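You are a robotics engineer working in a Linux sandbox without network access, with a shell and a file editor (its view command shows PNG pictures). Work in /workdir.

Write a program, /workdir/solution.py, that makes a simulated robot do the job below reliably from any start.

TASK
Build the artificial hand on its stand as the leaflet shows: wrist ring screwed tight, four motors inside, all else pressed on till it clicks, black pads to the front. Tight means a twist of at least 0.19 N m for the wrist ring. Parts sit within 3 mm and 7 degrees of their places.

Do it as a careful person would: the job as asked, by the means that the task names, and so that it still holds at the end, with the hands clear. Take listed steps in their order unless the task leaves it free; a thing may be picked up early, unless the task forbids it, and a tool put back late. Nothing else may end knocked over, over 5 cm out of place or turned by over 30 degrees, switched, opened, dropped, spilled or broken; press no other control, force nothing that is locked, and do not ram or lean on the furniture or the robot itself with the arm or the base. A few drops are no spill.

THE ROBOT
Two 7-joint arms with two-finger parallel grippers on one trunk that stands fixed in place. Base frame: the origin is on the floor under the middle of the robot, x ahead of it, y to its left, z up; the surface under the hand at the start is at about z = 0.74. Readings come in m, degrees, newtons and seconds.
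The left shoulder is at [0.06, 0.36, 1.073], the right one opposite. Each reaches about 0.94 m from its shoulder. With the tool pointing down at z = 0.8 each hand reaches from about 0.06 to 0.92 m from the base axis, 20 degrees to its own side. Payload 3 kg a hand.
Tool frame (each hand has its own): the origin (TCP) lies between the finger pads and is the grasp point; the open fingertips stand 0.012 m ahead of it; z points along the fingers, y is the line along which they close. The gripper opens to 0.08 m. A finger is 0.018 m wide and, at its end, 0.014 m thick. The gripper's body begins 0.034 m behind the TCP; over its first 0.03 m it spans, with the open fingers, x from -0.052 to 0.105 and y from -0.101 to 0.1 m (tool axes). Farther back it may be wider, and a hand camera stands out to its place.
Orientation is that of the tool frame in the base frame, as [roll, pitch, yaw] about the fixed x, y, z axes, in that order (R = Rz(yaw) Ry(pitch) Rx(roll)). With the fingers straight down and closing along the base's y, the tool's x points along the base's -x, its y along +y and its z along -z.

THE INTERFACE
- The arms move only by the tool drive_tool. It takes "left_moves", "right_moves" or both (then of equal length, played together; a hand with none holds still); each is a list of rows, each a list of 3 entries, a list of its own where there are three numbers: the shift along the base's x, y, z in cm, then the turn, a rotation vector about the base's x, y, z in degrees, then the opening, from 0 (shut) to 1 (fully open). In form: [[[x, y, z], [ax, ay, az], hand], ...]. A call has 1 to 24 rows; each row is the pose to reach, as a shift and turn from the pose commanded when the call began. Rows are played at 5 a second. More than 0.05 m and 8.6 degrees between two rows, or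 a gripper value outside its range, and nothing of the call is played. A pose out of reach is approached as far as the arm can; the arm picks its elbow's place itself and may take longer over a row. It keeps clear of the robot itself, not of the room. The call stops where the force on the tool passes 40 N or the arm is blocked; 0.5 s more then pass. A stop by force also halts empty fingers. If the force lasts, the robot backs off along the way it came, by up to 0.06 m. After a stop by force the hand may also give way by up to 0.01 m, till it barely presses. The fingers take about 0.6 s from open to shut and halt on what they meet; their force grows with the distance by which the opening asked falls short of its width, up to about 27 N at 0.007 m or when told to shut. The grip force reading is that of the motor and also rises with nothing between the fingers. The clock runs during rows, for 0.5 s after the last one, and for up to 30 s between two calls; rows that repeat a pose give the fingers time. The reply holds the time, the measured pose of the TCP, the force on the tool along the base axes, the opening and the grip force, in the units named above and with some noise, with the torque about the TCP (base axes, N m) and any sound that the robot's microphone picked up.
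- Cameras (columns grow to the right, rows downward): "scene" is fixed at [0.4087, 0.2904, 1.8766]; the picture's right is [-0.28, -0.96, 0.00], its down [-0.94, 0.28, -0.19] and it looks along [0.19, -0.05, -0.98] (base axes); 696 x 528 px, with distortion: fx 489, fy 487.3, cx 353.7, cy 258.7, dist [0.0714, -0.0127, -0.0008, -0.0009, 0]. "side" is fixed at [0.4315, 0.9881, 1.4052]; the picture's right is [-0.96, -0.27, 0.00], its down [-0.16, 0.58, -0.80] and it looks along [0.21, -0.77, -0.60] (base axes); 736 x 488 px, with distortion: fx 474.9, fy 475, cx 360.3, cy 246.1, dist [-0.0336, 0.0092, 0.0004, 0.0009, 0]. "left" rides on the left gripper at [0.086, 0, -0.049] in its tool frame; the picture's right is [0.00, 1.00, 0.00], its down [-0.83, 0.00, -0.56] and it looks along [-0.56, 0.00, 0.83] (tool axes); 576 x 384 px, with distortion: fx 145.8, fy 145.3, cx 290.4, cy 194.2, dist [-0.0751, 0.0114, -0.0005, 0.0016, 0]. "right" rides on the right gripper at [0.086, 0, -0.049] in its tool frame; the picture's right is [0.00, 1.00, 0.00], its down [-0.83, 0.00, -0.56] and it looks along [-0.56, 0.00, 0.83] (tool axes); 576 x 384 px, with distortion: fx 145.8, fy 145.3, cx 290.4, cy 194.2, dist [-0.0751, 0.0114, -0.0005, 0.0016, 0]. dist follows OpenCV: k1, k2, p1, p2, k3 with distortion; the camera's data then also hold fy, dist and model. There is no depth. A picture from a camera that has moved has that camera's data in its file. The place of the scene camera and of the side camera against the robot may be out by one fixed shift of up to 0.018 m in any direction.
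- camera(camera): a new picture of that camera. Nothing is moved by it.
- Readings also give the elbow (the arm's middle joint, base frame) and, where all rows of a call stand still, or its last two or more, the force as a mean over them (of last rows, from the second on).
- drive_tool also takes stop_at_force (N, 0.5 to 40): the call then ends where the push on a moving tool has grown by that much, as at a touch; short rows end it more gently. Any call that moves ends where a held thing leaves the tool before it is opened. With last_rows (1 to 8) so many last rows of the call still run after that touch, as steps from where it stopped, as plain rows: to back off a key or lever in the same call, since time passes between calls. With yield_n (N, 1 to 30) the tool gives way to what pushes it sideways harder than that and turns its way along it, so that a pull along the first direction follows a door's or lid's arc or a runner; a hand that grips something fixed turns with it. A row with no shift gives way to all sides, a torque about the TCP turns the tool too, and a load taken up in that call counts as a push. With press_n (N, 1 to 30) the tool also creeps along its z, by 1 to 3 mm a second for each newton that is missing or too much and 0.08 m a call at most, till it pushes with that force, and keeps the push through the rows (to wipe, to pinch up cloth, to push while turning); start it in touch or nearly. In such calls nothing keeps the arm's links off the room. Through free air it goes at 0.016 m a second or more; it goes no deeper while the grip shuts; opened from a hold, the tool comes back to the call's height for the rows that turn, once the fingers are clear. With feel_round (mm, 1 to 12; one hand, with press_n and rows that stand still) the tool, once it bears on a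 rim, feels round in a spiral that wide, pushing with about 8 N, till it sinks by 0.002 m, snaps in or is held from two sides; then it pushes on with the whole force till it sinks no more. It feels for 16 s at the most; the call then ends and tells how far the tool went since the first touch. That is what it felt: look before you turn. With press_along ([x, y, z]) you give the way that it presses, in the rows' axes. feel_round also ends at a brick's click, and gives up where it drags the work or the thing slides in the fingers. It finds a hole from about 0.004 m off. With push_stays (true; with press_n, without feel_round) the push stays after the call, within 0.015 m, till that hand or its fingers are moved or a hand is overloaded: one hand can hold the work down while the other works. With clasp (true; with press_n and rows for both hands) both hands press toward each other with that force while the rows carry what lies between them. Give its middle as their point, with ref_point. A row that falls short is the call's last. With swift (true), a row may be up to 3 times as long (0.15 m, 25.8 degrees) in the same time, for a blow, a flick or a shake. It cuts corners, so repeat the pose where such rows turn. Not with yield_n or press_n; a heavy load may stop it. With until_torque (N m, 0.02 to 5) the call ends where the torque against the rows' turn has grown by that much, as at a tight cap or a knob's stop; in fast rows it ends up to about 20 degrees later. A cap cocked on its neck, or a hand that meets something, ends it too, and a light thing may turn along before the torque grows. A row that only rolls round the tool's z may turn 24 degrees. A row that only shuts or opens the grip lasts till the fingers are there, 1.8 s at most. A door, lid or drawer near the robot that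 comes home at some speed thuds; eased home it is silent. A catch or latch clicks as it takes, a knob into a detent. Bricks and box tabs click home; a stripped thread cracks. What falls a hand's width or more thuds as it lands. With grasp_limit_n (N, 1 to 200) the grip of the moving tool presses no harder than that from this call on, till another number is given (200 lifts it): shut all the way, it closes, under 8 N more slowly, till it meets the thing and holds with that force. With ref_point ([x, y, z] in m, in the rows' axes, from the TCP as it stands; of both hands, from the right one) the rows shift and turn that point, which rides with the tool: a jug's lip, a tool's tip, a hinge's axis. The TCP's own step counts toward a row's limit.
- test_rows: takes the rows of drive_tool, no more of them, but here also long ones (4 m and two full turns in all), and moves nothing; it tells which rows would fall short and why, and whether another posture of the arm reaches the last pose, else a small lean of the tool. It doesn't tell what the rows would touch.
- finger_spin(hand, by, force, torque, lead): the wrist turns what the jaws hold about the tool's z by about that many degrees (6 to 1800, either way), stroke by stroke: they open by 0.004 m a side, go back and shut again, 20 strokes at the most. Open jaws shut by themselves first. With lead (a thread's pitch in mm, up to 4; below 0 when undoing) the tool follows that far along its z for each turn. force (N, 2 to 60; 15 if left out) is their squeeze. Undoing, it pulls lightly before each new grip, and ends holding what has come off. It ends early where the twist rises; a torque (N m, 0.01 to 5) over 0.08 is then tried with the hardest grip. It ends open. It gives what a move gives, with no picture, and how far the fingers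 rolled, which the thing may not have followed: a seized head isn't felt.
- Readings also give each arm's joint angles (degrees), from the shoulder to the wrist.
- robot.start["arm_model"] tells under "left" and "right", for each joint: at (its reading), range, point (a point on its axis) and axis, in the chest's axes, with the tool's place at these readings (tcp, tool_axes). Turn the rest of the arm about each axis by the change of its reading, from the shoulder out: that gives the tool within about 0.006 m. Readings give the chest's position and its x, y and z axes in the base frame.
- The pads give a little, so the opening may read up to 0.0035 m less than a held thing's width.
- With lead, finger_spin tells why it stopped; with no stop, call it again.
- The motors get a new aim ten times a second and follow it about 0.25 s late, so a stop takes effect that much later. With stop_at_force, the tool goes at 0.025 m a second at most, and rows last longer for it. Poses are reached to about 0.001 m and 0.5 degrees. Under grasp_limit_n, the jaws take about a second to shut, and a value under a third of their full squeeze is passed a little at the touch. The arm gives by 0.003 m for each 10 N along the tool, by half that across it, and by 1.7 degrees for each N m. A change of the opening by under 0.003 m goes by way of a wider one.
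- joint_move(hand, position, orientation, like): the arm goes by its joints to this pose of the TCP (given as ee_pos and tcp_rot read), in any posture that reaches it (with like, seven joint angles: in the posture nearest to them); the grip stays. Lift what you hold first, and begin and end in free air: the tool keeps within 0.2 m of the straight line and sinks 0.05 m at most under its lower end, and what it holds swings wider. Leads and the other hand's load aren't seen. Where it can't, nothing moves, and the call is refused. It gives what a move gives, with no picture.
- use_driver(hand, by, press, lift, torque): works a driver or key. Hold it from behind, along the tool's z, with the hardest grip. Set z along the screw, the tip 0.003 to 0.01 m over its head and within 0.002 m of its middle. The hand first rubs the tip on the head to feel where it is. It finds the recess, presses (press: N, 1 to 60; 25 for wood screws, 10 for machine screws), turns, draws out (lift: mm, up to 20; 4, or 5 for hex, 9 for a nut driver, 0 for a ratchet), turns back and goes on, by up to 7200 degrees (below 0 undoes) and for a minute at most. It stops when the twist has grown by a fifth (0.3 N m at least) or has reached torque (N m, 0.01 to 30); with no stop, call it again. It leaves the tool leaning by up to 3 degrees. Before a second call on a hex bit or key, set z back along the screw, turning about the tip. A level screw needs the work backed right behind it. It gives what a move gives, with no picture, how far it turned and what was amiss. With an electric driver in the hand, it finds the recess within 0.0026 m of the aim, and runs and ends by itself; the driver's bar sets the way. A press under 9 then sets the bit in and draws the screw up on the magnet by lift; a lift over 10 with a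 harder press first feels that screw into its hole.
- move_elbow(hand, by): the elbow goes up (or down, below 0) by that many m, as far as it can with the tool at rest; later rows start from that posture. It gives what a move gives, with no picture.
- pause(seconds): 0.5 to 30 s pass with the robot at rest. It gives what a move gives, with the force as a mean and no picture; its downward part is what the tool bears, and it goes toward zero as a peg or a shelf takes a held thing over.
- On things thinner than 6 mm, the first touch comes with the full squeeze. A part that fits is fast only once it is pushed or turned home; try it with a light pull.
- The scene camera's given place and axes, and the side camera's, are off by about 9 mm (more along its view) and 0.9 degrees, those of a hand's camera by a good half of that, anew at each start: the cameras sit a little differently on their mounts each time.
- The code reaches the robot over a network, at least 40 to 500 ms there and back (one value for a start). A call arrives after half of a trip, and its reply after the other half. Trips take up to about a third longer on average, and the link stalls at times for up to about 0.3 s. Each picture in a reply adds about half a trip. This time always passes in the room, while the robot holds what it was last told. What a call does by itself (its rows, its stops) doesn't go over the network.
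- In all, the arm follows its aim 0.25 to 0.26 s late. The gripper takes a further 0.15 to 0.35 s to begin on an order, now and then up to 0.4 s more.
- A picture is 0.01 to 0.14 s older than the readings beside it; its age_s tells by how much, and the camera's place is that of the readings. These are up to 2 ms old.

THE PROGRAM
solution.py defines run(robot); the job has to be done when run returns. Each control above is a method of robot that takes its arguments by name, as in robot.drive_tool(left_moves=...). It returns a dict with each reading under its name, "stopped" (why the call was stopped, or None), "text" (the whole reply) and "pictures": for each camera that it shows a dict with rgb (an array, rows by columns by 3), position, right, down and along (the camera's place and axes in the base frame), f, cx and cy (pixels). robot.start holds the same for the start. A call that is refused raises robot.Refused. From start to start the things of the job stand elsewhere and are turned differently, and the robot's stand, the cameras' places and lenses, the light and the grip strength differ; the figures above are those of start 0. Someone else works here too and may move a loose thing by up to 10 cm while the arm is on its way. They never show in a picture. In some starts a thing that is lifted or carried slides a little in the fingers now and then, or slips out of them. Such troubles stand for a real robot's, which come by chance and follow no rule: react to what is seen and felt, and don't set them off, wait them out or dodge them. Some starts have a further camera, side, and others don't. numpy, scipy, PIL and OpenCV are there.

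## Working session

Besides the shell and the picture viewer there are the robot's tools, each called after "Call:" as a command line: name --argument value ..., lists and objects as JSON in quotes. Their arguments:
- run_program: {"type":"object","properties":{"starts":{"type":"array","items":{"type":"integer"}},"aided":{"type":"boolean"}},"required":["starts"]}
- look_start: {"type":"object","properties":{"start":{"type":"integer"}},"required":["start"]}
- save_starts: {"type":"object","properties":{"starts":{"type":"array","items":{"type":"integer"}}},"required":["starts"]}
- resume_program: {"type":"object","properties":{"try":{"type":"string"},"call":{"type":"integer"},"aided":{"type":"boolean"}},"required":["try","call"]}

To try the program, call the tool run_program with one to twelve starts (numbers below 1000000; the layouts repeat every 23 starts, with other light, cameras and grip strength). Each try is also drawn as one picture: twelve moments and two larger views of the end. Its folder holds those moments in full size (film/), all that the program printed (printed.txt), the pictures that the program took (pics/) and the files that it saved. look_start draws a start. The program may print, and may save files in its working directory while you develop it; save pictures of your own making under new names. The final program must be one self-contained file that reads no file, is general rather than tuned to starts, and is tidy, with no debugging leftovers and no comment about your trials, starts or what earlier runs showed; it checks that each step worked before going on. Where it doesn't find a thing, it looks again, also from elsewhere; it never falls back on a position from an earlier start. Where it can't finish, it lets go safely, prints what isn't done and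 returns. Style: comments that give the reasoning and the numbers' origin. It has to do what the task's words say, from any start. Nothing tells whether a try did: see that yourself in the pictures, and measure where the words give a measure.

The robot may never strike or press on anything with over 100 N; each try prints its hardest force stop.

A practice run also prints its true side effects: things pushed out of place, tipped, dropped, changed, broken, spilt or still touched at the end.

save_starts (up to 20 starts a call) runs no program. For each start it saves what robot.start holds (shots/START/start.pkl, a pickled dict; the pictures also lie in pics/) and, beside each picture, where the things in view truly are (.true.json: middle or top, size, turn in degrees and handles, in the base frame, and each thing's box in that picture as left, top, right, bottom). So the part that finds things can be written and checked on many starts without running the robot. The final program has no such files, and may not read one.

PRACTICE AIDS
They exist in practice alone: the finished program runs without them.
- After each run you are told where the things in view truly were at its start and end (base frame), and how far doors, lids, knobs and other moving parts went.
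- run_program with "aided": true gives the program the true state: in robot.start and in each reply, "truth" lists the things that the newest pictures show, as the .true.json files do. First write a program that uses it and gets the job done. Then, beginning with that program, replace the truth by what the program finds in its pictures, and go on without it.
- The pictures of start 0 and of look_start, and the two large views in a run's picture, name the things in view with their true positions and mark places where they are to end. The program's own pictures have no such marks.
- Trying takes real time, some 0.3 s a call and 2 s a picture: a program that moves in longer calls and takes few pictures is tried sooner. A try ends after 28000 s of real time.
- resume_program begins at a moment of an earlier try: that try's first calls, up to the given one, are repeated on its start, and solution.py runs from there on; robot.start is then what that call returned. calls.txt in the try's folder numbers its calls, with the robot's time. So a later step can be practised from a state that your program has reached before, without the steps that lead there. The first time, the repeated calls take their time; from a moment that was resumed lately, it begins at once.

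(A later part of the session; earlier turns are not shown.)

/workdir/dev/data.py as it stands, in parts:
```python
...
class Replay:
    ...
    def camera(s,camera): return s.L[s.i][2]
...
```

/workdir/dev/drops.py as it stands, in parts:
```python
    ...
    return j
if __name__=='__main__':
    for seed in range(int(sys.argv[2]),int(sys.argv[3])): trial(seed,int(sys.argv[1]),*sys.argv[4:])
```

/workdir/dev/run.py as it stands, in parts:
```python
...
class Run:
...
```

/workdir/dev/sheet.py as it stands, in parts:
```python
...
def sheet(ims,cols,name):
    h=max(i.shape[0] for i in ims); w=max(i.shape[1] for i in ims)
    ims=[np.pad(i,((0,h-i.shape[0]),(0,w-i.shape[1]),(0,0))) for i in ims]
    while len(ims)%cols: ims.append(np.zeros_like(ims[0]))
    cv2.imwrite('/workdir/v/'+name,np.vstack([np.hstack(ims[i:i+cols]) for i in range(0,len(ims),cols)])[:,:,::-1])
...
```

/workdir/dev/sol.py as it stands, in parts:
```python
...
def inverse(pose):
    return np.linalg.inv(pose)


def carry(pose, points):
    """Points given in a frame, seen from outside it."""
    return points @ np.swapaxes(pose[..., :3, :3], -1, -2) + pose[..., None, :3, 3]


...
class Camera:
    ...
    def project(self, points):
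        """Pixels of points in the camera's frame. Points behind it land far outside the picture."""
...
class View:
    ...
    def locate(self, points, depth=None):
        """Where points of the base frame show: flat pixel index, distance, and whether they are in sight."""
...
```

```bash
cd /workdir/src; cat 50_finding.py
```

```text
# ------------------------------------------------------------------------------------------
# Finding things by their colours
# ------------------------------------------------------------------------------------------

# Mean and spread of (lightness, warmth, greenness), all counted from the table's colour in the same
# camera, which takes out the light and the colour cast. The spreads are two to three standard deviations.
COLOURS = {
    'table': ((0, 0.01, 0), (0.7, 0.11, 0.08)),
    'wood': ((0, 0.87, 0.03), (0.8, 0.22, 0.08)),
    'white': ((0.3, 0.39, -0.02), (0.7, 0.16, 0.1)),
    'steel': ((0.2, 0.4, -0.02), (0.85, 0.17, 0.1)),
    'dark': ((-0.6, 0.26, -0.03), (0.65, 0.12, 0.1)),
    'black': ((-1.25, 0.34, -0.03), (0.85, 0.35, 0.2)),
    'mirror': ((-0.5, 0.3, 0), (0.9, 0.7, 0.2)),
    'blue': ((-0.5, -1.15, 0.02), (1.2, 0.75, 0.25)),
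    'yellow': ((-0.2, 1.45, 0.38), (1.0, 0.75, 0.25)),
    'gold': ((-0.3, 1.6, 0.33), (1.0, 0.85, 0.25)),
    'orange': ((-0.2, 1.6, -0.02), (1.0, 0.6, 0.15)),
    'any': ((0, 0, 0), (99, 99, 99))}
SIGHT = 0.36  # beyond this a finger link is under 8 pixels wide

ORIGIN = np.array([0.2, -0.8])  # the maps cover what the arms can reach, and a margin
EXTENT = np.array([1.0, 1.8])
CELL = 2 * MM
FLAT = np.full(np.rint(EXTENT / CELL).astype(int), TABLE, np.float32)  # heights of a bare table


def colour_features(rgb):
    red, green, blue = np.moveaxis(np.log(rgb.astype(np.float32) + 8), -1, 0)
    return np.stack([(red + green + blue) / 3, red - blue, green - (red + blue) / 2], -1)


def grid(cell, height):
    x, y = (np.arange(cell / 2, size, cell) + start for start, size in zip(ORIGIN, EXTENT))
    return np.stack(np.meshgrid(x, y, [height], indexing='ij'), -1)[:, :, 0]


def look_up(chart, points):
    """The values of a map under points; beyond the map, those of its border."""
    scale = np.float32(chart.shape[0] / EXTENT[0])
    i, j = (np.clip(((points[..., k] - np.float32(ORIGIN[k])) * scale).astype(np.int32), 0, chart.shape[k] - 1) for k in (0, 1))
    return chart[i, j]


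def room_around(mask):
    """For each cell of a map, the distance to the nearest one outside the mask."""
    return cv2.distanceTransform(mask.astype(np.uint8), cv2.DIST_L2, 5) * (EXTENT[0] / mask.shape[0])


def learn_table_colour(camera, views):
    """The bare table fills most of what lies right under the camera over the work area."""
    cells = grid(5 * CELL, TABLE).reshape(-1, 3)
    cells = cells[(cells[:, 0] > 0.55) & (cells[:, 0] < 0.88)]
    colours = []
    for view in views:
        index, span, seen = view.locate(cells)
        colours.append(colour_features(view.rgb.reshape(-1, 3)[index[seen & (span < 0.28)]]))
    colours = np.vstack(colours)
    camera.table_colour = np.median(colours[colours[:, 1] < np.percentile(colours[:, 1], 70)], 0)


class Evidence:
    """One picture sorted by colour, with how well each pixel is accounted for so far (0 to 1)."""

    def __init__(self, view):
        self.view = view
        features = colour_features(cv2.GaussianBlur(view.rgb.astype(np.float32), (3, 3), 0.6))
        features = (features - view.camera.table_colour).reshape(-1, 3).T.astype(np.float32)
        self.fits = np.empty((len(COLOURS), features.shape[1]), np.float16)
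        for k, (mean, spread) in enumerate(COLOURS.values()):
            self.fits[k] = np.exp(-0.5 * sum(((f - m) / s) ** 2 for f, m, s in zip(features, mean, spread)) ** 2)
        mirror = list(COLOURS).index('mirror')  # a motor's can also takes on the colours around it
        self.fits[mirror] = np.maximum(self.fits[mirror], np.maximum(self.fit('table'), self.fit('wood')))
        self.depth = view.camera.hand_depth(view.width).ravel().copy()
        self.background = self.known = None

    def fit(self, material):
        return self.fits[list(COLOURS).index(material)]

    def set_background(self, beyond):
        """Table and racks account for their own colours; what lies beyond the table top may have any."""
        pose = self.view.pose.astype(np.float32)
        rays = self.view.camera.rays.reshape(-1, 3) @ pose[:3, :3].T
        ground = pose[:3, 3] + rays * ((TABLE - pose[2, 3]) / np.minimum(rays[:, 2:], -1e-3))
        self.background = np.maximum(np.maximum(self.fit('table'), self.fit('wood')),
                                     np.where(look_up(beyond, ground), 0.8, 0.35)).astype(np.float32)
        self.known = self.background.copy()

    def account_for(self, thing):
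        camera = inverse(thing.pose) @ self.view.pose
        middle = carry(inverse(camera), thing.shape.middle[None])[0]
        rays, span = self.view.camera.rays.reshape(-1, 3), np.linalg.norm(middle)
        cone = np.sqrt(1 - (thing.shape.radius / span) ** 2) if span > thing.shape.radius else -1
        near = np.flatnonzero(rays @ unit(middle).astype(np.float32) > cone)
        if len(near):
            piece, depth = thing.shape.cast(camera[:3, 3], rays[near] @ camera[:3, :3].T)
            front = depth < self.depth[near]
            near, colour = near[front], colour_numbers(thing.shape.materials[:-1])[piece[front]]
            self.depth[near] = depth[front]
            self.known[near] = np.maximum(self.fits[colour, near], self.background[near])

    def gain(self, kind, poses, thinning=1, afresh=False):
        """For each pose of a part: the pixels that it accounts for better than before, and all that it covers."""
        points, normals, materials = (column[::thinning] for column in kind.skin)
        poses, eye = poses.astype(np.float32), self.view.pose[:3, 3].astype(np.float32)
        points = carry(poses, points.astype(np.float32))
        index, span, seen = self.view.locate(points, self.depth)
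        facing = ((eye - points) * (normals.astype(np.float32) @ np.swapaxes(poses[:, :3, :3], 1, 2))).sum(-1)
        counted = (materials != 'any') & ~(afresh & (materials == 'black'))  # a glossy pad can pass for bare table
        area = seen * counted * np.maximum(facing, 0) / (span * (span ** 2 + 0.1 ** 2))
        area *= thinning * (kind.spacing * self.view.camera.matrix[0, 0]) ** 2
        better = self.fits[colour_numbers(materials), index] - (self.background if afresh else self.known)[index]
        return np.array([(area * better).sum(1), area @ np.where(materials == 'mirror', 0.2, 1)])


def colour_numbers(materials):
    return np.array([list(COLOURS).index(material) for material in materials])


def chart_bare_table(evidence):
    """Maps of the cells in which some picture shows the bare table, and of those that any picture shows."""
    cells = grid(CELL, TABLE)
    bare, shown = np.zeros((2,) + cells.shape[:2])
    for item in evidence:
        window = np.ix_(*(np.abs(line - at) < SIGHT for line, at in zip((cells[:, 0, 0], cells[0, :, 1]), item.view.pose[:2, 3])))
        index, span, seen = item.view.locate(cells[window], item.depth)
        weight = (seen & (span < 1.3 * SIGHT)) / span ** 2
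        bare[window] += weight * (item.fit('table')[index] > 0.5)
        shown[window] += weight
    return bare > 0.2 * shown + 1e-6, shown > 0


def nearest(evidence, point, count):
    """The pictures that show a point from nearest by."""
    ranked = []
    for k, item in enumerate(evidence):
        _, span, seen = item.view.locate(point + 12 * MM * np.r_[np.eye(3), -np.eye(3)])
        if seen.sum() >= 2 and span.mean() < SIGHT + 0.06:
            ranked.append((span.mean() / np.sqrt(seen.mean()), k))
    return [evidence[k] for _, k in sorted(ranked)[:count]]


def likely_spots(evidence, kind, area, count):
    """Where the pictures agree that something of a part's colour is, of which nothing is known yet."""
    cell, best = 2 * CELL, 0
    inside = look_up(area, grid(cell, TABLE))
    for height in (8, 18, 30, 42):
        points = grid(cell, TABLE + height * MM)[inside]
        total, weights = np.zeros((2, len(points)))
        for item in evidence:
            near = np.flatnonzero(np.abs(points[:, 1] - item.view.pose[1, 3]) < SIGHT)
            index, span, seen = item.view.locate(points[near], item.depth)
            weight = (seen & (span < SIGHT + 0.06)) / (span ** 2 + 0.1 ** 2)
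            fit = item.fit(kind.colour)[index]
            if 'black' in kind.shape.materials:
                fit = np.maximum(fit, 0.6 * item.fit('black')[index])
            total[near] += weight * (fit - item.known[index])
            weights[near] += weight
        chart = np.zeros(inside.shape)
        chart[inside] = np.maximum(total / (weights + 20), 0)  # 20 is the weight of one picture from 0.2 m
        best = np.maximum(best, ndimage.gaussian_filter(chart, kind.shape.radius / 6 / cell))
    peaks = (best == ndimage.maximum_filter(best, 2 * int(kind.shape.radius / 2 / cell) + 1)) & (best > 0.04)
    return grid(cell, TABLE)[peaks][np.argsort(-best[peaks])[:count]]


SUPPORTS = (0, 11 * MM)  # the table; a rack or the stand's plate


def best_poses(evidence, kind, spot, thorough):
    """Tries a part near a spot in all its resting poses and headings, from coarse to fine steps.

    Gives the best pose, and the best in another way of resting if that comes close. Colours alone may
    mislead, as in a shadow; a thorough search also gives other headings and more of the runners-up.
    """
    def poses_of(trials):
        x, y, heading, support, rest = trials.T
        return frame(place=np.c_[x, y, TABLE + support]) @ about('z', heading) @ kind.rests[rest.astype(int)]

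    def ranked(trials, thinning):
        poses = poses_of(trials)
        gains = sum(item.gain(kind, poses, thinning)[0] for item in evidence)
        return trials[np.argsort(-gains)], -np.sort(-gains)

    def refined(trials):
        for level, kept in ((2, 5), (4, 2), (8, 1)):
            around = np.array(list(itertools.product(*[(-1, 0, 1)] * 3, [0], [0]))) * [step, step, turn, 0, 0] / level
            trials, gains = ranked((trials[:kept, None] + around).reshape(-1, 5), 2 if level == 2 else 1)
        return gains[0], poses_of(trials[:1])[0]

    step, turn = kind.shape.radius / 4, 30
    steps = step * np.array([(i, j) for i in range(-2, 3) for j in range(-2, 3) if i * i + j * j <= 5])
    rests = range(len(kind.rests) - (kind.name == 'wrist ring'))  # no picture tells whether it is upside down
    trials = np.array([(*(spot[:2] + aside), heading, support, rest) for aside in steps for heading in range(0, 360, turn)
                       for support in SUPPORTS for rest in rests])
    trials, gains = ranked(ranked(trials, 8)[0][:300], 2)
    if gains[0] <= 0:
        return []
    labels, tried, kept, share = np.c_[trials[:, 2] // 90 * thorough, trials[:, 3:]], *((14, 10, 0.6) if thorough else (3, 2, 0.85))
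    ways = list(dict.fromkeys(map(tuple, labels)))
    ways = ways[:tried] + [way for way in ways[tried:] if way[2] == 0 and not thorough]  # standing upright is always tried
    results = sorted((refined(trials[(labels == way).all(1)]) for way in ways), key=lambda result: -result[0])
    return [pose for gain, pose in results[:kept] if gain > share * results[0][0]]


def lay_flat(kind, pose):
    """The pose tipped onto the nearest face on which the part can rest, and by how many degrees."""
    downs = (kind.twins[:, None, :3, :3] @ -kind.rests[None, :, 2, :3, None]).reshape(-1, 3) @ pose[:3, :3].T
    down = downs[downs[:, 2].argmin()]
    angle = np.arccos(np.clip(-down[2], -1, 1))
    middle = carry(pose, kind.shape.middle[None])[0]
    return moved_about(pose, middle, np.r_[0, 0, 0, angle * unit(np.cross(down, [0, 0, -1]))]), np.degrees(angle)


def settle(thing, others):
    """Fits a thing to its pictures. Unless it clearly leans, it rests on a face, which pins its tilt and height.

    Returns the share of its outline that the pictures bear out, less a fifth if it leans.
    """
    free, free_support = fit_outline(thing.shape, thing.pose, thing.views, others, spread=(6, 6, 3, 4, 4, 15))
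    thing.pose, lean = lay_flat(thing.kind, free)
    on_table = thing.foot < TABLE + 1.1 * MM
    thing.pose = raised(thing.pose, (TABLE - thing.foot) * on_table)
    thing.pose, support = fit_outline(thing.shape, thing.pose, thing.views, others, reaches=(2, 1.5),
                                      spread=(3, 3, 0 if on_table else 3, 0, 0, 10))
    if lean > 4 and support < 0.8 * free_support:
        thing.pose, support = free, 0.8 * free_support
    return support


def refit(item, kind, poses, others, **options):
    """Fits a part to one picture from several first guesses, of which the first is the likeliest.

    Edges and colours count alike. Returns the best pose, and the share of its outline that is borne out.
    """
    poses, supports = map(np.array, zip(*(fit_outline(kind.shape, pose, [item.view], others, **options) for pose in poses)))
    gains, areas = item.gain(kind, poses)
    best = (supports + gains / (areas.max() + 20) + 0.08 * (np.arange(len(poses)) == 0)).argmax()
    return poses[best], supports[best]


SURE = 0.23  # the merit of a guess that needs no second look


class Guess(Thing):
    """A thing as some pictures suggest it."""

    def __init__(self, kind, pose, evidence, others):
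        super().__init__(kind, pose, [item.view for item in evidence])
        self.evidence, self.challenged = evidence, False
        self.support = settle(self, others)

    def merit(self):
        """Joins what speaks for it: the edges along its outline, and the pixels that it accounts for.

        Real parts come to 0.2 and more. A white part on the steel plate has only its edges.
        """
        gain, area = np.array([item.gain(self.kind, self.pose[None])[:, 0] for item in self.evidence]).T
        if self.support < 0.27 or (gain / (area + 40)).min() < -0.3:
            return 0
        return self.support * (gain.sum() / (area.sum() + 20) + 0.3) * (1 if self.upright else 0.93)


def look_alikes(thing, kind):
    """The poses in which a part of some kind could be mistaken for a thing: turned by quarters or end for end."""
    if kind.holds and kind.twins is not ANY_TURN and abs(kind.shape.radius / thing.shape.radius - 1) < 0.3:
        for flip, turn in itertools.product((0, 180), range(0, 360, 90)):
            pose = thing.pose @ shift(*thing.shape.middle) @ about('x', flip) @ about('z', turn) @ shift(*-kind.shape.middle)
            pose, lean = lay_flat(kind, pose)
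            if lean < 20 and (kind is not thing.kind or flip or turn):
                yield raised(pose, thing.foot - Thing(kind, pose).foot)


def find_things(evidence, wanted, known, area):
    """Finds up to `wanted[kind]` more things of each of some kinds that have the same colour.

    Each spot is tried as every kind. The best guess is taken once it has stood up to its rivals,
    and then hides what lies behind it from the other guesses.
    """
    found, kinds = [], list(wanted)

    def lacking(kind):
        return wanted[kind] - sum(thing.kind is kind for thing in found)

    for turn in range(3):
        spots = list(likely_spots(evidence, kinds[0], area, sum(map(lacking, kinds)) + 3))
        if turn == 2:  # on the stand's plate, colour may tell too little
            plate = about('z', np.arange(0, 360, 30)) @ offset(40, 0, 0)
            spots = [spot for thing in known if thing.kind.name == 'stand' and kinds[0].colour == 'white'
                     for spot in (thing.pose @ plate)[:, :3, 3]]
        guesses = []
        for rank, spot in enumerate(spots):
            near = nearest(evidence, spot + [0, 0, 0.025], 7)
            guesses += [Guess(kind, pose, near, known + found) for kind in filter(lacking, kinds) if near
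                        for pose in best_poses(near, kind, spot, thorough=turn == 1 and rank < 2)]
        while True:
            guesses = [guess for guess in guesses if guess.merit() > 0.12
                       and not any(overlap(guess, thing) and not displaces(guess, thing) for thing in known + found)]
            best = max((guess for guess in guesses if lacking(guess.kind)), key=Guess.merit, default=None)
            if best is None:
                break
            if not best.challenged:
                rivals = [Guess(kind, pose, best.evidence, known + found) for kind in kinds for pose in look_alikes(best, kind)]
                for guess in rivals + [best]:
                    guess.challenged = True
                guesses += rivals
                continue
            guesses.remove(best)
            merit = best.merit()
            if merit > 0.19:
                unlike = [(guess.merit(), guess.kind) for guess in guesses if overlap(guess, best) and (
                    guess.kind is not best.kind or angle_between(guess.pose, best.pose @ best.kind.twins).min() > 20)]
                # If it looks more like a kind of which all are known, one of those may be the mistake.
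                for thing in known + found:
                    thing.doubtful |= any(kind is thing.kind is not best.kind and other > 1.1 * merit for other, kind in unlike)
                found.append(Thing(best.kind, best.pose, best.views))
                found[-1].doubtful = merit < max([SURE] + [1.15 * other for other, _ in unlike])
                for item in evidence:
                    item.account_for(best)
        if not any(map(lacking, kinds)):
            break
    return found


def overlap(a, b):
    points = carry(inverse(b.pose) @ a.pose, np.vstack([a.kind.skin[0], a.shape.middle]))
    return (b.shape.depth_inside(points) > 3 * MM).any()


def displaces(a, b):
    """Whether a is a large part that has fallen where b stood, and must have pushed it away."""
    return b.loose and a.kind.name in ('palm', 'knuckle bar') and a.shape.radius > 1.4 * b.shape.radius and overlap(a, b)
```

```bash
cd /workdir/src; cat 40_views.py; cd ../dev; cat run.py; cat slips.log | cut -c1-220 | tail -40
```

```text
# ------------------------------------------------------------------------------------------
# Pictures of the hand cameras, and the fit of a shape's outline to their edges
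# ------------------------------------------------------------------------------------------

class Camera:
    """The camera on one hand. `error` is how it truly sits on its mount, found from its own pictures."""

    def __init__(self, arm):
        self.arm = arm
        picture = arm.link.robot.start['pictures'][arm.side]
        self.size = np.array(picture['rgb'].shape[1::-1])
        self.matrix = np.array([[picture['f'], 0, picture['cx']], [0, picture['fy'], picture['cy']], [0, 0, 1]])
        self.distortion = np.array(picture['dist'], float)
        self.error = np.eye(4)
        self.mounts = []
        self.table_colour = None
        self.hand_depths = {}
        columns, rows = np.meshgrid(*map(np.arange, self.size))
        self.rays = self.directions(np.stack([columns, rows], -1)).astype(np.float32)

    def directions(self, pixels):
        flat = cv2.undistortPointsIter(pixels.reshape(-1, 1, 2).astype(float), self.matrix, self.distortion,
                                       None, None, (cv2.TERM_CRITERIA_COUNT, 20, 0))[:, 0]
        return unit(np.c_[flat, np.ones(len(flat))]).reshape(pixels.shape[:-1] + (3,))

    def project(self, points):
        """Pixels of points in the camera's frame. Points behind it land far outside the picture."""
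        depth = np.maximum(points[..., 2], 1 * MM)
        x, y = points[..., 0] / depth, points[..., 1] / depth
        k1, k2, p1, p2, k3 = self.distortion.tolist()
        (fx, _, cx), (_, fy, cy), _ = self.matrix.tolist()
        r2 = np.minimum(x * x + y * y, 25)
        scale = 1 + r2 * (k1 + r2 * (k2 + r2 * k3))
        return np.stack([fx * (x * scale + 2 * p1 * x * y + p2 * (r2 + 2 * x * x)) + cx,
                         fy * (y * scale + 2 * p2 * x * y + p1 * (r2 + 2 * y * y)) + cy], -1)

    @property
    def mount(self):
        """The camera's stated pose in the tool frame, averaged over the rounded readings."""
        mean = np.mean(self.mounts, 0)
        return frame(square_up(mean[:3, :3]), mean[:3, 3])

    def hand_depth(self, width):
        """For each pixel, the distance to the hand itself; endless where the view is free."""
        key = round(width / MM)
        if key not in self.hand_depths:
            hand, pose = Shape(finger_pieces(key * MM) + HAND_PIECES[:1]), self.mount @ self.error
            rays = self.rays[::2, ::2] @ pose[:3, :3].T
            depth = hand.cast(pose[:3, 3], rays.reshape(-1, 3))[1].reshape(rays.shape[:2])
            depth = ndimage.minimum_filter(depth, 5)  # a margin for the blur and the model's roughness
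            self.hand_depths[key] = cv2.resize(depth, tuple(self.size), interpolation=cv2.INTER_NEAREST)
        return self.hand_depths[key]

    def shoot(self):
        picture = self.arm.link.call('camera', camera=self.arm.side)['pictures'][self.arm.side]
        view = View(self, picture)
        self.mounts.append(inverse(self.arm.pose) @ view.stated)
        return view


class View:
    def __init__(self, camera, picture):
        self.camera, self.rgb, self.width = camera, picture['rgb'], camera.arm.width
        axes = np.array([picture['right'], picture['down'], picture['along']]).T
        self.stated = frame(square_up(axes), picture['position'])

    @property
    def pose(self):
        return self.stated @ self.camera.error

    @property
    def tool(self):
        return self.stated @ inverse(self.camera.mount)

    def locate(self, points, depth=None):
        """Where points of the base frame show: flat pixel index, distance, and whether they are in sight."""
        pose = self.pose.astype(np.float32)
        local = (points.astype(np.float32) - pose[:3, 3]) @ pose[:3, :3]
        pixels = np.rint(self.camera.project(local)).astype(int)
        column, row = pixels[..., 0], pixels[..., 1]
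        width, height = self.camera.size
        inside = (column > 2) & (row > 2) & (column < width - 3) & (row < height - 3)
        index = np.where(inside, row * width + column, 0)
        span = np.sqrt((local * local).sum(-1))
        if depth is None:
            depth = self.camera.hand_depth(self.width)
        return index, span, inside & (span < depth.ravel()[index] + 3 * MM)


def edge_offsets(view, pixels, normals, reach, inner, outer):
    """Looks across each outline point for the nearest strong edge: its offset in pixels and a weight."""
    steps = np.arange(-reach - 1, reach + 1.01, 0.5)
    profile = 0
    for aside in (-0.6, 0.6):
        at = (pixels + aside * normals[:, ::-1] * [1, -1])[:, None] + steps[:, None] * normals[:, None]
        profile = profile + cv2.remap(view.rgb, *at.astype(np.float32).transpose(2, 0, 1), cv2.INTER_CUBIC) / 2
    change, steps = profile[:, 2:] - profile[:, :-2], steps[1:-1]
    light = change.mean(-1)
    hue = np.linalg.norm(change - light[..., None], axis=-1)
    # Next to a black piece only an edge that is dark on that side counts.
    light = np.where((inner == 'black')[:, None], np.maximum(light, 0), light)
    light = np.where((outer == 'black')[:, None], np.minimum(light, 0), light)
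    strength = np.hypot(light, 2 * hue)
    peak = (strength[:, 1:-1] >= strength[:, :-2]) & (strength[:, 1:-1] > strength[:, 2:])
    merit = peak * np.sqrt(strength[:, 1:-1]) * np.exp(-0.5 * (steps[1:-1] / (0.7 * reach)) ** 2)
    k, i = merit.argmax(1) + 1, np.arange(len(pixels))
    before, top, after = strength[i, k - 1], strength[i, k], strength[i, k + 1]
    offsets = steps[k] + np.clip(0.25 * (before - after) / np.minimum(before - 2 * top + after, -1e-6), -0.5, 0.5)
    return offsets, peak.any(1) * top ** 2 / (top ** 2 + 10 ** 2)  # the grain is a few grey levels


def measure_outline(shape, pose, view, reach, others=()):
    """Compares the outline of a shape with a picture. `others` are things that may hide it.

    Gives the outline points (base frame), how fast their offsets change as they move, the
    offsets in pixels and their weights.
    """
    camera, eye = view.camera, view.pose[:3, 3]
    own_eye = carry(inverse(pose), eye[None])[0]
    step = 2 * np.linalg.norm(own_eye - shape.middle) / camera.matrix[0, 0]
    points, outward, inner, outer = shape.outline(own_eye, max(step, shape.radius / 25))
    sunk = (inner == 'mirror') & (points[:, 2] < 11 * MM)  # a motor's foot may be hidden in a rack
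    points, outward = carry(pose, points), outward @ pose[:3, :3].T
    seen = view.locate(points)[2] & ~sunk
    sight = unit(carry(pose, shape.middle[None])[0] - eye)
    for other in others:
        if np.linalg.norm(np.cross(other.middle - eye, sight)) < shape.radius + other.shape.radius:
            seen &= ~other.hides(eye, points)
    if not seen.any():
        return np.zeros((0, 3)), np.zeros((0, 3)), np.zeros(0), np.zeros(0)
    points, outward = points[seen], outward[seen]
    probes = camera.project(carry(inverse(view.pose), points[:, None] + 1e-5 * np.eye(4, 3)))
    pixels, rates = probes[:, 3], (probes[:, :3] - probes[:, 3:]) / 1e-5
    along = (np.cross(outward, points - eye)[..., None] * rates).sum(1)
    normals = unit(along[:, ::-1] * [1, -1])
    rates = (rates * normals[:, None]).sum(2)
    sign = np.sign((rates * outward).sum(1))[:, None]
    return (points, sign * rates) + edge_offsets(view, pixels, sign * normals, reach, inner[seen], outer[seen])


def trust(offsets, weights, reach):
    """Weights that let stray edges count little and no single picture count too much."""
    weights = weights / (1 + (offsets / (reach / 3)) ** 2)
    return weights * min(1, 60 / max(weights.sum(), 1e-9))


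def moved_about(pose, centre, step):
    """A pose after a small step, given in the base's axes and turning about `centre`."""
    return shift(*centre) @ nudge(step) @ shift(*-centre) @ pose


def fit_outline(shape, pose, views, others=(), spread=(10, 10, 10, 10, 10, 20), reaches=(4, 3, 2, 2, 1.5), axes=np.eye(3)):
    """Moves a shape until its outline lies on the edges of the pictures.

    `spread` tells how far it may be off along and about `axes`, in mm and degrees. Returns the
    pose, and the share of the outline that has an edge within a pixel.
    """
    basis = np.kron(np.eye(2), axes) * np.r_[np.array(spread[:3]) * MM, np.radians(spread[3:])]
    gone, support = np.zeros(6), 0
    for reach in reaches:
        centre = carry(pose, shape.middle[None])[0]
        normal, right, near = np.eye(6), -gone, []
        for view in views:
            points, rates, offsets, weights = measure_outline(shape, pose, view, reach, others)
            rows = np.c_[rates, np.cross(points - centre, rates)] @ basis
            near.extend((np.abs(offsets) < 1) * weights)
            weights = trust(offsets, weights, reach)
            normal, right = normal + rows.T @ (weights[:, None] * rows), right + rows.T @ (weights * offsets)
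        step = np.linalg.solve(normal, right)
        pose, gone, support = moved_about(pose, centre, basis @ step), gone + step, np.sum(near) / (len(near) + 5)
    return pose, support


def match_features(views):
    """Rays that meet the same feature in two pictures: the numbers of both views, and both rays in their cameras."""
    sift, features = cv2.SIFT_create(contrastThreshold=0.02, enable_precise_upscale=True), {}
    for k, view in enumerate(views):
        free = ndimage.binary_erosion(np.isinf(view.camera.hand_depth(view.width)), iterations=10)
        marks, codes = sift.detectAndCompute(cv2.cvtColor(view.rgb, cv2.COLOR_RGB2GRAY), free.astype(np.uint8))
        small = [n for n, mark in enumerate(marks) if mark.size < 8]  # large blobs shift with the perspective
        if len(small) > 5:
            features[k] = view.camera.directions(np.array([marks[n].pt for n in small])), codes[small]
    numbers, rays = [], []
    for i, j in itertools.combinations(features, 2):
        if 0.02 < distance(views[i].pose, views[j].pose) < 0.45:
            for best, second in cv2.BFMatcher().knnMatch(features[i][1], features[j][1], k=2):
                if best.distance < 0.7 * second.distance:
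                    numbers.append((i, j))
                    rays.append((features[i][0][best.queryIdx], features[j][0][best.trainIdx]))
    if len(numbers) < 100:
        raise Trouble('the pictures have too little in common to calibrate the cameras')
    return np.array(numbers), np.array(rays)


def meet_rays(views, numbers, rays):
    """For pairs of rays: by how many pixels they miss each other, where they come closest, and if that is well defined."""
    poses = np.array([view.pose for view in views])[numbers]
    (o1, o2), (d1, d2) = poses[..., :3, 3].swapaxes(0, 1), (poses[..., :3, :3] @ rays[..., None])[..., 0].swapaxes(0, 1)
    n1, n2, across = np.cross(o2 - o1, d1), np.cross(o2 - o1, d2), np.cross(d1, d2)
    gaps = views[0].camera.matrix[0, 0] * (n1 * d2).sum(1) / np.sqrt((n1 ** 2).sum(1) + (n2 ** 2).sum(1))
    sine = np.maximum(np.linalg.norm(across, axis=1), 1e-6)
    spans = np.array([(n2 * across).sum(1), (n1 * across).sum(1)]) / sine ** 2
    return gaps, o1 + spans[0, :, None] * d1, (sine > 0.1) & (spans.min(0) > 0.06)


MOUNT_SPREAD = np.r_[[5 * MM] * 3, np.radians([0.5] * 3)]  # of a hand camera, from the robot's description


def calibrate_on_features(cameras, views):
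    """Finds how the cameras sit on their mounts, so that matched rays meet. Returns where they meet."""
    numbers, rays = match_features(views)
    gaps, _, defined = meet_rays(views, numbers, rays)
    likely = defined & (np.abs(gaps) < 12)  # a mount three spreads off shifts a near feature that far
    numbers, rays = numbers[likely], rays[likely]

    def misses(steps):
        for camera, step in zip(cameras, steps.reshape(-1, 6)):
            camera.error = nudge(step * MOUNT_SPREAD)
        return np.r_[meet_rays(views, numbers, rays)[0], 0.1 * steps]

    def descend(steps):
        for tolerance in (1.5, 0.6, 0.25):  # pixels
            result = least_squares(misses, steps, loss='cauchy', f_scale=tolerance, max_nfev=15)
            steps = result.x
        return result

    # Half of the matches are wrong, so the search can get stuck: it starts from several guesses.
    guesses = np.random.default_rng(0).normal(size=(3, 6 * len(cameras)))
    misses(min(map(descend, np.r_[0 * guesses[:1], guesses, -guesses]), key=lambda result: result.cost).x)
    for camera in cameras:
        camera.hand_depths.clear()
    gaps, points, _ = meet_rays(views, numbers, rays)
    return points[np.abs(gaps) < 0.6]


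def calibrate_on_things(cameras, things):
    """Refines the cameras' mounts together with the poses of things, from the outlines in their pictures."""
    size = 6 * len(cameras)
    # What stands on the table keeps its height, which fixes the cameras' height too. In a rack, motors stand 2 mm higher.
    grounded = [thing.foot < TABLE + 4 * MM and thing.kind.name != 'motor' for thing in things]
    spreads = [[0.01, 0.01, 1e-5 if fixed else 0.01, 1e-5, 1e-5, 0.3] for fixed in grounded]
    for thing, fixed in zip(things, grounded):
        thing.pose = raised(thing.pose, (TABLE - thing.foot) * fixed)
    for reach in (2.5, 2, 1.5, 1.5):
        prior = np.r_[np.tile(MOUNT_SPREAD, len(cameras)), np.ravel(spreads)]
        normal, right = np.diag(prior ** -2), np.zeros(len(prior))
        for k, thing in enumerate(things):
            for view in thing.views:
                others = [other for other in things if other is not thing]
                points, rates, offsets, weights = measure_outline(thing.shape, thing.pose, view, reach, others)
                axes, eye = view.pose[:3, :3], view.pose[:3, 3]
                rows = np.c_[-rates @ axes, -np.cross(points - eye, rates) @ axes, rates, np.cross(points - thing.middle, rates)]
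                index = np.r_[6 * cameras.index(view.camera) + np.arange(6), size + 6 * k + np.arange(6)]
                weights = trust(offsets, weights, reach)
                normal[np.ix_(index, index)] += rows.T @ (weights[:, None] * rows)
                right[index] += rows.T @ (weights * offsets)
        steps = np.linalg.solve(normal, right).reshape(-1, 6)
        for camera, step in zip(cameras, steps):
            camera.error = camera.error @ nudge(step)
        for thing, step in zip(things, steps[len(cameras):]):
            thing.pose = moved_about(thing.pose, thing.middle, step)
"loading a full run"
from data import *
def states(path):
    out=[]
    with open(path+'/states.pkl','rb') as f:
        while True:
            try: out.append(pickle.load(f))
            except (EOFError,pickle.UnpicklingError): return out
class Run:
    def __init__(s,tag):
        s.path=sorted(glob.glob(f'/workdir/runs/{tag}*'))[0]; s.L=L=log(s.path); s.S=states(s.path)
        R=Replay(L); s.link=link=Link(R); s.arms={h:Arm(link,h) for h in('left','right')}; s.cams={h:Camera(a) for h,a in s.arms.items()}; s.V={}
        for i,(n,k,r) in enumerate(L):
            if 'left_ee_pos' in r: link.readings=r
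            if n=='camera' and k['camera'] in s.cams: R.i=i; s.V[i]=s.cams[k['camera']].shoot()
        if s.S:
            for c,e,col in zip(s.cams.values(),s.S[0]['err'],s.S[0]['col']): c.error=e; c.table_colour=col
    def scene(s,n):
        c=[x for x in s.S if x['n']<=n][-1]; sc=Scene(); sc.things=[Thing(Kind('leaflet',Shape([('any',c['leaf'][0])]),rests=np.eye(4)[None]),c['leaf'][1])]
        for name,P,b in c['things']: t=Thing(KINDS[name],P); t.built=b; sc.things.append(t)
        sc.beyond,sc.top,sc.floor=s.S[0]['maps']; return sc
    def tool(s,i,h):
        r=s.L[i][2]; return frame(Rotation.from_euler('xyz', r[h+'_tcp_rot'], degrees=True).as_matrix(), r[h+'_ee_pos'])
    def crop(s,i,scale=4,box=(236,170,346,300)):
        im=s.V[i].rgb[box[1]:box[3],box[0]:box[2]]; im=cv2.resize(im,None,fx=scale,fy=scale,interpolation=cv2.INTER_CUBIC); im=np.clip(255*(im/255.)**0.7,0,255).astype(np.uint8)
        cv2.putText(im,str(i),(2,14),0,0.5,(255,255,0),1); return im
 76 197.9 search found [('palm', [0.64, 0.185, 0.777], '')] missing
 100 251.0 DROP knuckle bar at [ 0.787 -0.024 0.784] [([0.761, -0.071, 0.759], 164.0, 1)]
 100 251.0 !! travel the knuckle bar slipped out
 109 269.9 search found [('knuckle bar', [0.764, -0.074, 0.758], '')] missing
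 119 297.8 DROP wrist ring at [0.759 0.161 0.845] [([0.76, 0.16, 0.792], 133.0, 0)]
 119 297.8 !! travel the wrist ring slipped out
 127 313.9 search found missing ['wrist ring']
 136 340.3 search found missing ['wrist ring']
 185 432.5 search found missing ['wrist ring']
 234 528.3 search found missing ['wrist ring']
== 029_start0 picks 0 drops 0
== 030_start52 picks 31 drops 0
 474 1004.9 {} pos [688.1 74.1 772.4] F [0.8, 1.2, 1.3] [1.93, -2.69, -0.26] w 0.2 ng left the tool pop
 474 1004.9 !! travel the fingertip slipped out
 488 1039.2 search found [('fingertip', [0.692, 0.1, 0.749], '?')] missing
 497 1066.6 search found [('fingertip', [0.674, 0.077, 0.749], '')] missing
== 030_start54 picks 23 drops 0
== 030_start57 picks 20 drops 0
== 030_start58 picks 20 drops 0
 102 284.8 {} pos [769.7 168.8 901.1] F [0.5, 2.8, -0.1] w 24.5 ng left the tool pop
 102 284.8 !! travel stopped in row 5 (left hand): the held thing left the tool
 102 284.8 !! pick stopped in row 5 (left hand): the held thing left the tool
== 030_start60 picks 23 drops 0
== 030_start61 picks 20 drops 0
== 031_start62 picks 24 drops 0
== 031_start65 picks 22 drops 0
== 031_start66 picks 21 drops 0
 225 498.8 {} pos [790.5 162.1 969.6] F [0.7, -1.1, 0.0] w 0.0 ng left the tool thud
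 225 498.8 !! travel the battery slipped out
 236 523.4 search found [('battery', [0.746, 0.064, 0.763], '')] missing
 309 661.2 {} pos [753.8 132.7 950.6] F [0.2, 0.2, 0.3] w 0.1 ng left the tool thud
 309 661.2 !! travel the finger link slipped out
 322 689.2 search found [('finger link', [0.764, 0.2, 0.761], '?')] missing
 331 713.5 search found missing ['finger link']
== 031_start67 picks 23 drops 0
== 031_start68 picks 23 drops 0
== 031_start72 picks 30 drops 0
 400 854.9 {} pos [764.9 250. 931.9] F [-1.3, -2.4, 1.9] w 0.1 ng left the tool 
 400 854.9 !! travel the finger link slipped out
 408 870.9 search found [('finger link', [0.816, 0.348, 0.75], '')] missing
```

```bash
cd /workdir/dev; cat data.py | head -60; cat > t.py <<'E'
from run import *
def near(R,lo,hi,p,n):
    c=[]
    for i,v in R.V.items():
        if lo<=i<=hi:
            _,span,seen=v.locate(np.array([p]))
            if seen[0]: c.append((span[0],i))
    return [i for _,i in sorted(c)[:n]]
def cut(R,i,p,half=55,scale=4):
    v=R.V[i]; px=v.camera.project(carry(inverse(v.pose),np.array([p])))[0].round().astype(int)
    im=cv2.copyMakeBorder(v.rgb,half,half,half,half,cv2.BORDER_CONSTANT)[px[1]:px[1]+2*half,px[0]:px[0]+2*half]
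    im=cv2.resize(im,None,fx=scale,fy=scale,interpolation=cv2.INTER_CUBIC); im=np.clip(255*(im/255.)**0.7,0,255).astype(np.uint8)
    cv2.putText(im,str(i),(2,14),0,0.5,(255,255,0),1); return im
if __name__=='__main__':
    ims=[]
    for tag,lo,hi,p in (('033_start53',136,170,[0.829,0.255,0.778]),('033_start51',148,182,[0.726,0.117,0.773]),('033_start51',224,250,[0.757,0.089,0.773])):
        R=Run(tag); ims+=[cut(R,i,p,70,3) for i in near(R,lo,hi,p,4)]
    sheet(ims,4,'a.png')
E
OMP_NUM_THREADS=1 python t.py
```

```text
import sys,glob,pickle; sys.path.insert(0,'/workdir/dev')
import numpy as np, cv2
from sheet import sheet
def log(path):
    out=[]
    with open(path if path.endswith('.pkl') else path+'/log.pkl','rb') as f:
        while True:
            try:
                out.append(pickle.load(f))
                for p in (out[-1][2].get('pictures') or {}).values():
                    if p['rgb'].ndim<3: p['rgb']=cv2.imdecode(p['rgb'],1)
            except (EOFError,pickle.UnpicklingError): return out
import sol, time
from sol import *
np.set_printoptions(precision=4,suppress=True,linewidth=200)
RUNS={int(p.split('start')[-1]):p for p in sorted(glob.glob('/workdir/runs/01[789]_start*'))}
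class Replay:
    class Refused(Exception): pass
    def __init__(s,L): s.L=L; s.start=L[0][2]; s.i=1
    def camera(s,camera): return s.L[s.i][2]
def survey(st):
    L=log(RUNS[st]); R=Replay(L); link=Link(R); arms={s:Arm(link,s) for s in('left','right')}; cams={s:Camera(a) for s,a in arms.items()}; V=[]; truth=None
    for i,(n,k,r) in enumerate(L):
        if 'left_ee_pos' in r: link.readings=r
        if n=='camera' and k['camera'] in cams: R.i=i; V.append(cams[k['camera']].shoot())
        if n=='camera' and k['camera']=='scene': truth=r['truth']
    return link,arms,cams,V,truth
def vec(M): return np.round(np.r_[M[:3,3]*1e3,np.degrees(rotation_vector(M[:3,:3]))],2)
SH={'finger motor':MOTOR,'wrist ring':RING,'hand palm':PALM,'knuckle bar':BAR,'finger link':LINK,'fingertip':TIP,'thumb link':THUMB_LINK}
def calibrated(st):
    link,arms,cams,V,truth=survey(st); c=pickle.load(open('/workdir/dev/cal.pkl','rb'))[st]
    for cam,e in zip(cams.values(),c['err']): cam.error=e
    return link,arms,cams,V,truth,c
def scatter(sets,xr,yr,size=480,tag=''):
    im=np.full((size,size,3),255,np.uint8)
    for x in np.linspace(*xr,8)[1:-1]: u=int((x-xr[0])/(xr[1]-xr[0])*size); im[:,u]=225; cv2.putText(im,'%.2f'%x,(u-14,size-4),0,0.35,(0,0,0),1)
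    for y in np.linspace(*yr,8)[1:-1]: v=int((yr[1]-y)/(yr[1]-yr[0])*size); im[v]=225; cv2.putText(im,'%.2f'%y,(2,v),0,0.35,(0,0,0),1)
    for x,y,c in sets:
        u=((x-xr[0])/(xr[1]-xr[0])*size).astype(int); v=((yr[1]-y)/(yr[1]-yr[0])*size).astype(int); ok=(u>=0)&(v>=0)&(u<size)&(v<size); im[v[ok],u[ok]]=c
    cv2.putText(im,tag,(50,14),0,0.5,(0,0,0),1); return im
def overlay(view,items,centre=None,size=200,radius=None,dots=True):
    "items: (shape,pose)"
    sh,P=items[0] if items else (None,None); c=carry(P,sh.middle[None])[0] if centre is None else np.array(centre); r=radius or sh.radius*1.25
    eye=view.pose[:3,3]; z=unit(c-eye); x=unit(np.cross(z,[0,0,1.]) if abs(z[2])<0.995 else -view.pose[:3,0]); y=np.cross(z,x); g=np.linspace(-r,r,size)
    X=c+g[None,:,None]*x+g[:,None,None]*y; uv=view.camera.project(carry(inverse(view.pose),X)).astype(np.float32)
    im=cv2.remap(view.rgb,uv[...,0],uv[...,1],cv2.INTER_CUBIC); im=np.clip(255*(im/255.)**0.7,0,255).astype(np.uint8)
    for sh,P in items if dots else ():
        pts=carry(P,sh.outline(carry(inverse(P),eye[None])[0],r/22)[0]); d=pts-eye; q=eye+d*(np.linalg.norm(c-eye)/(d@z))[:,None]-c
        for u,v in zip((q@x/r+1)*(size-1)/2,(q@y/r+1)*(size-1)/2): cv2.circle(im,(int(u*8),int(v*8)),5,(0,255,0),-1,cv2.LINE_AA,3)
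    return im
```

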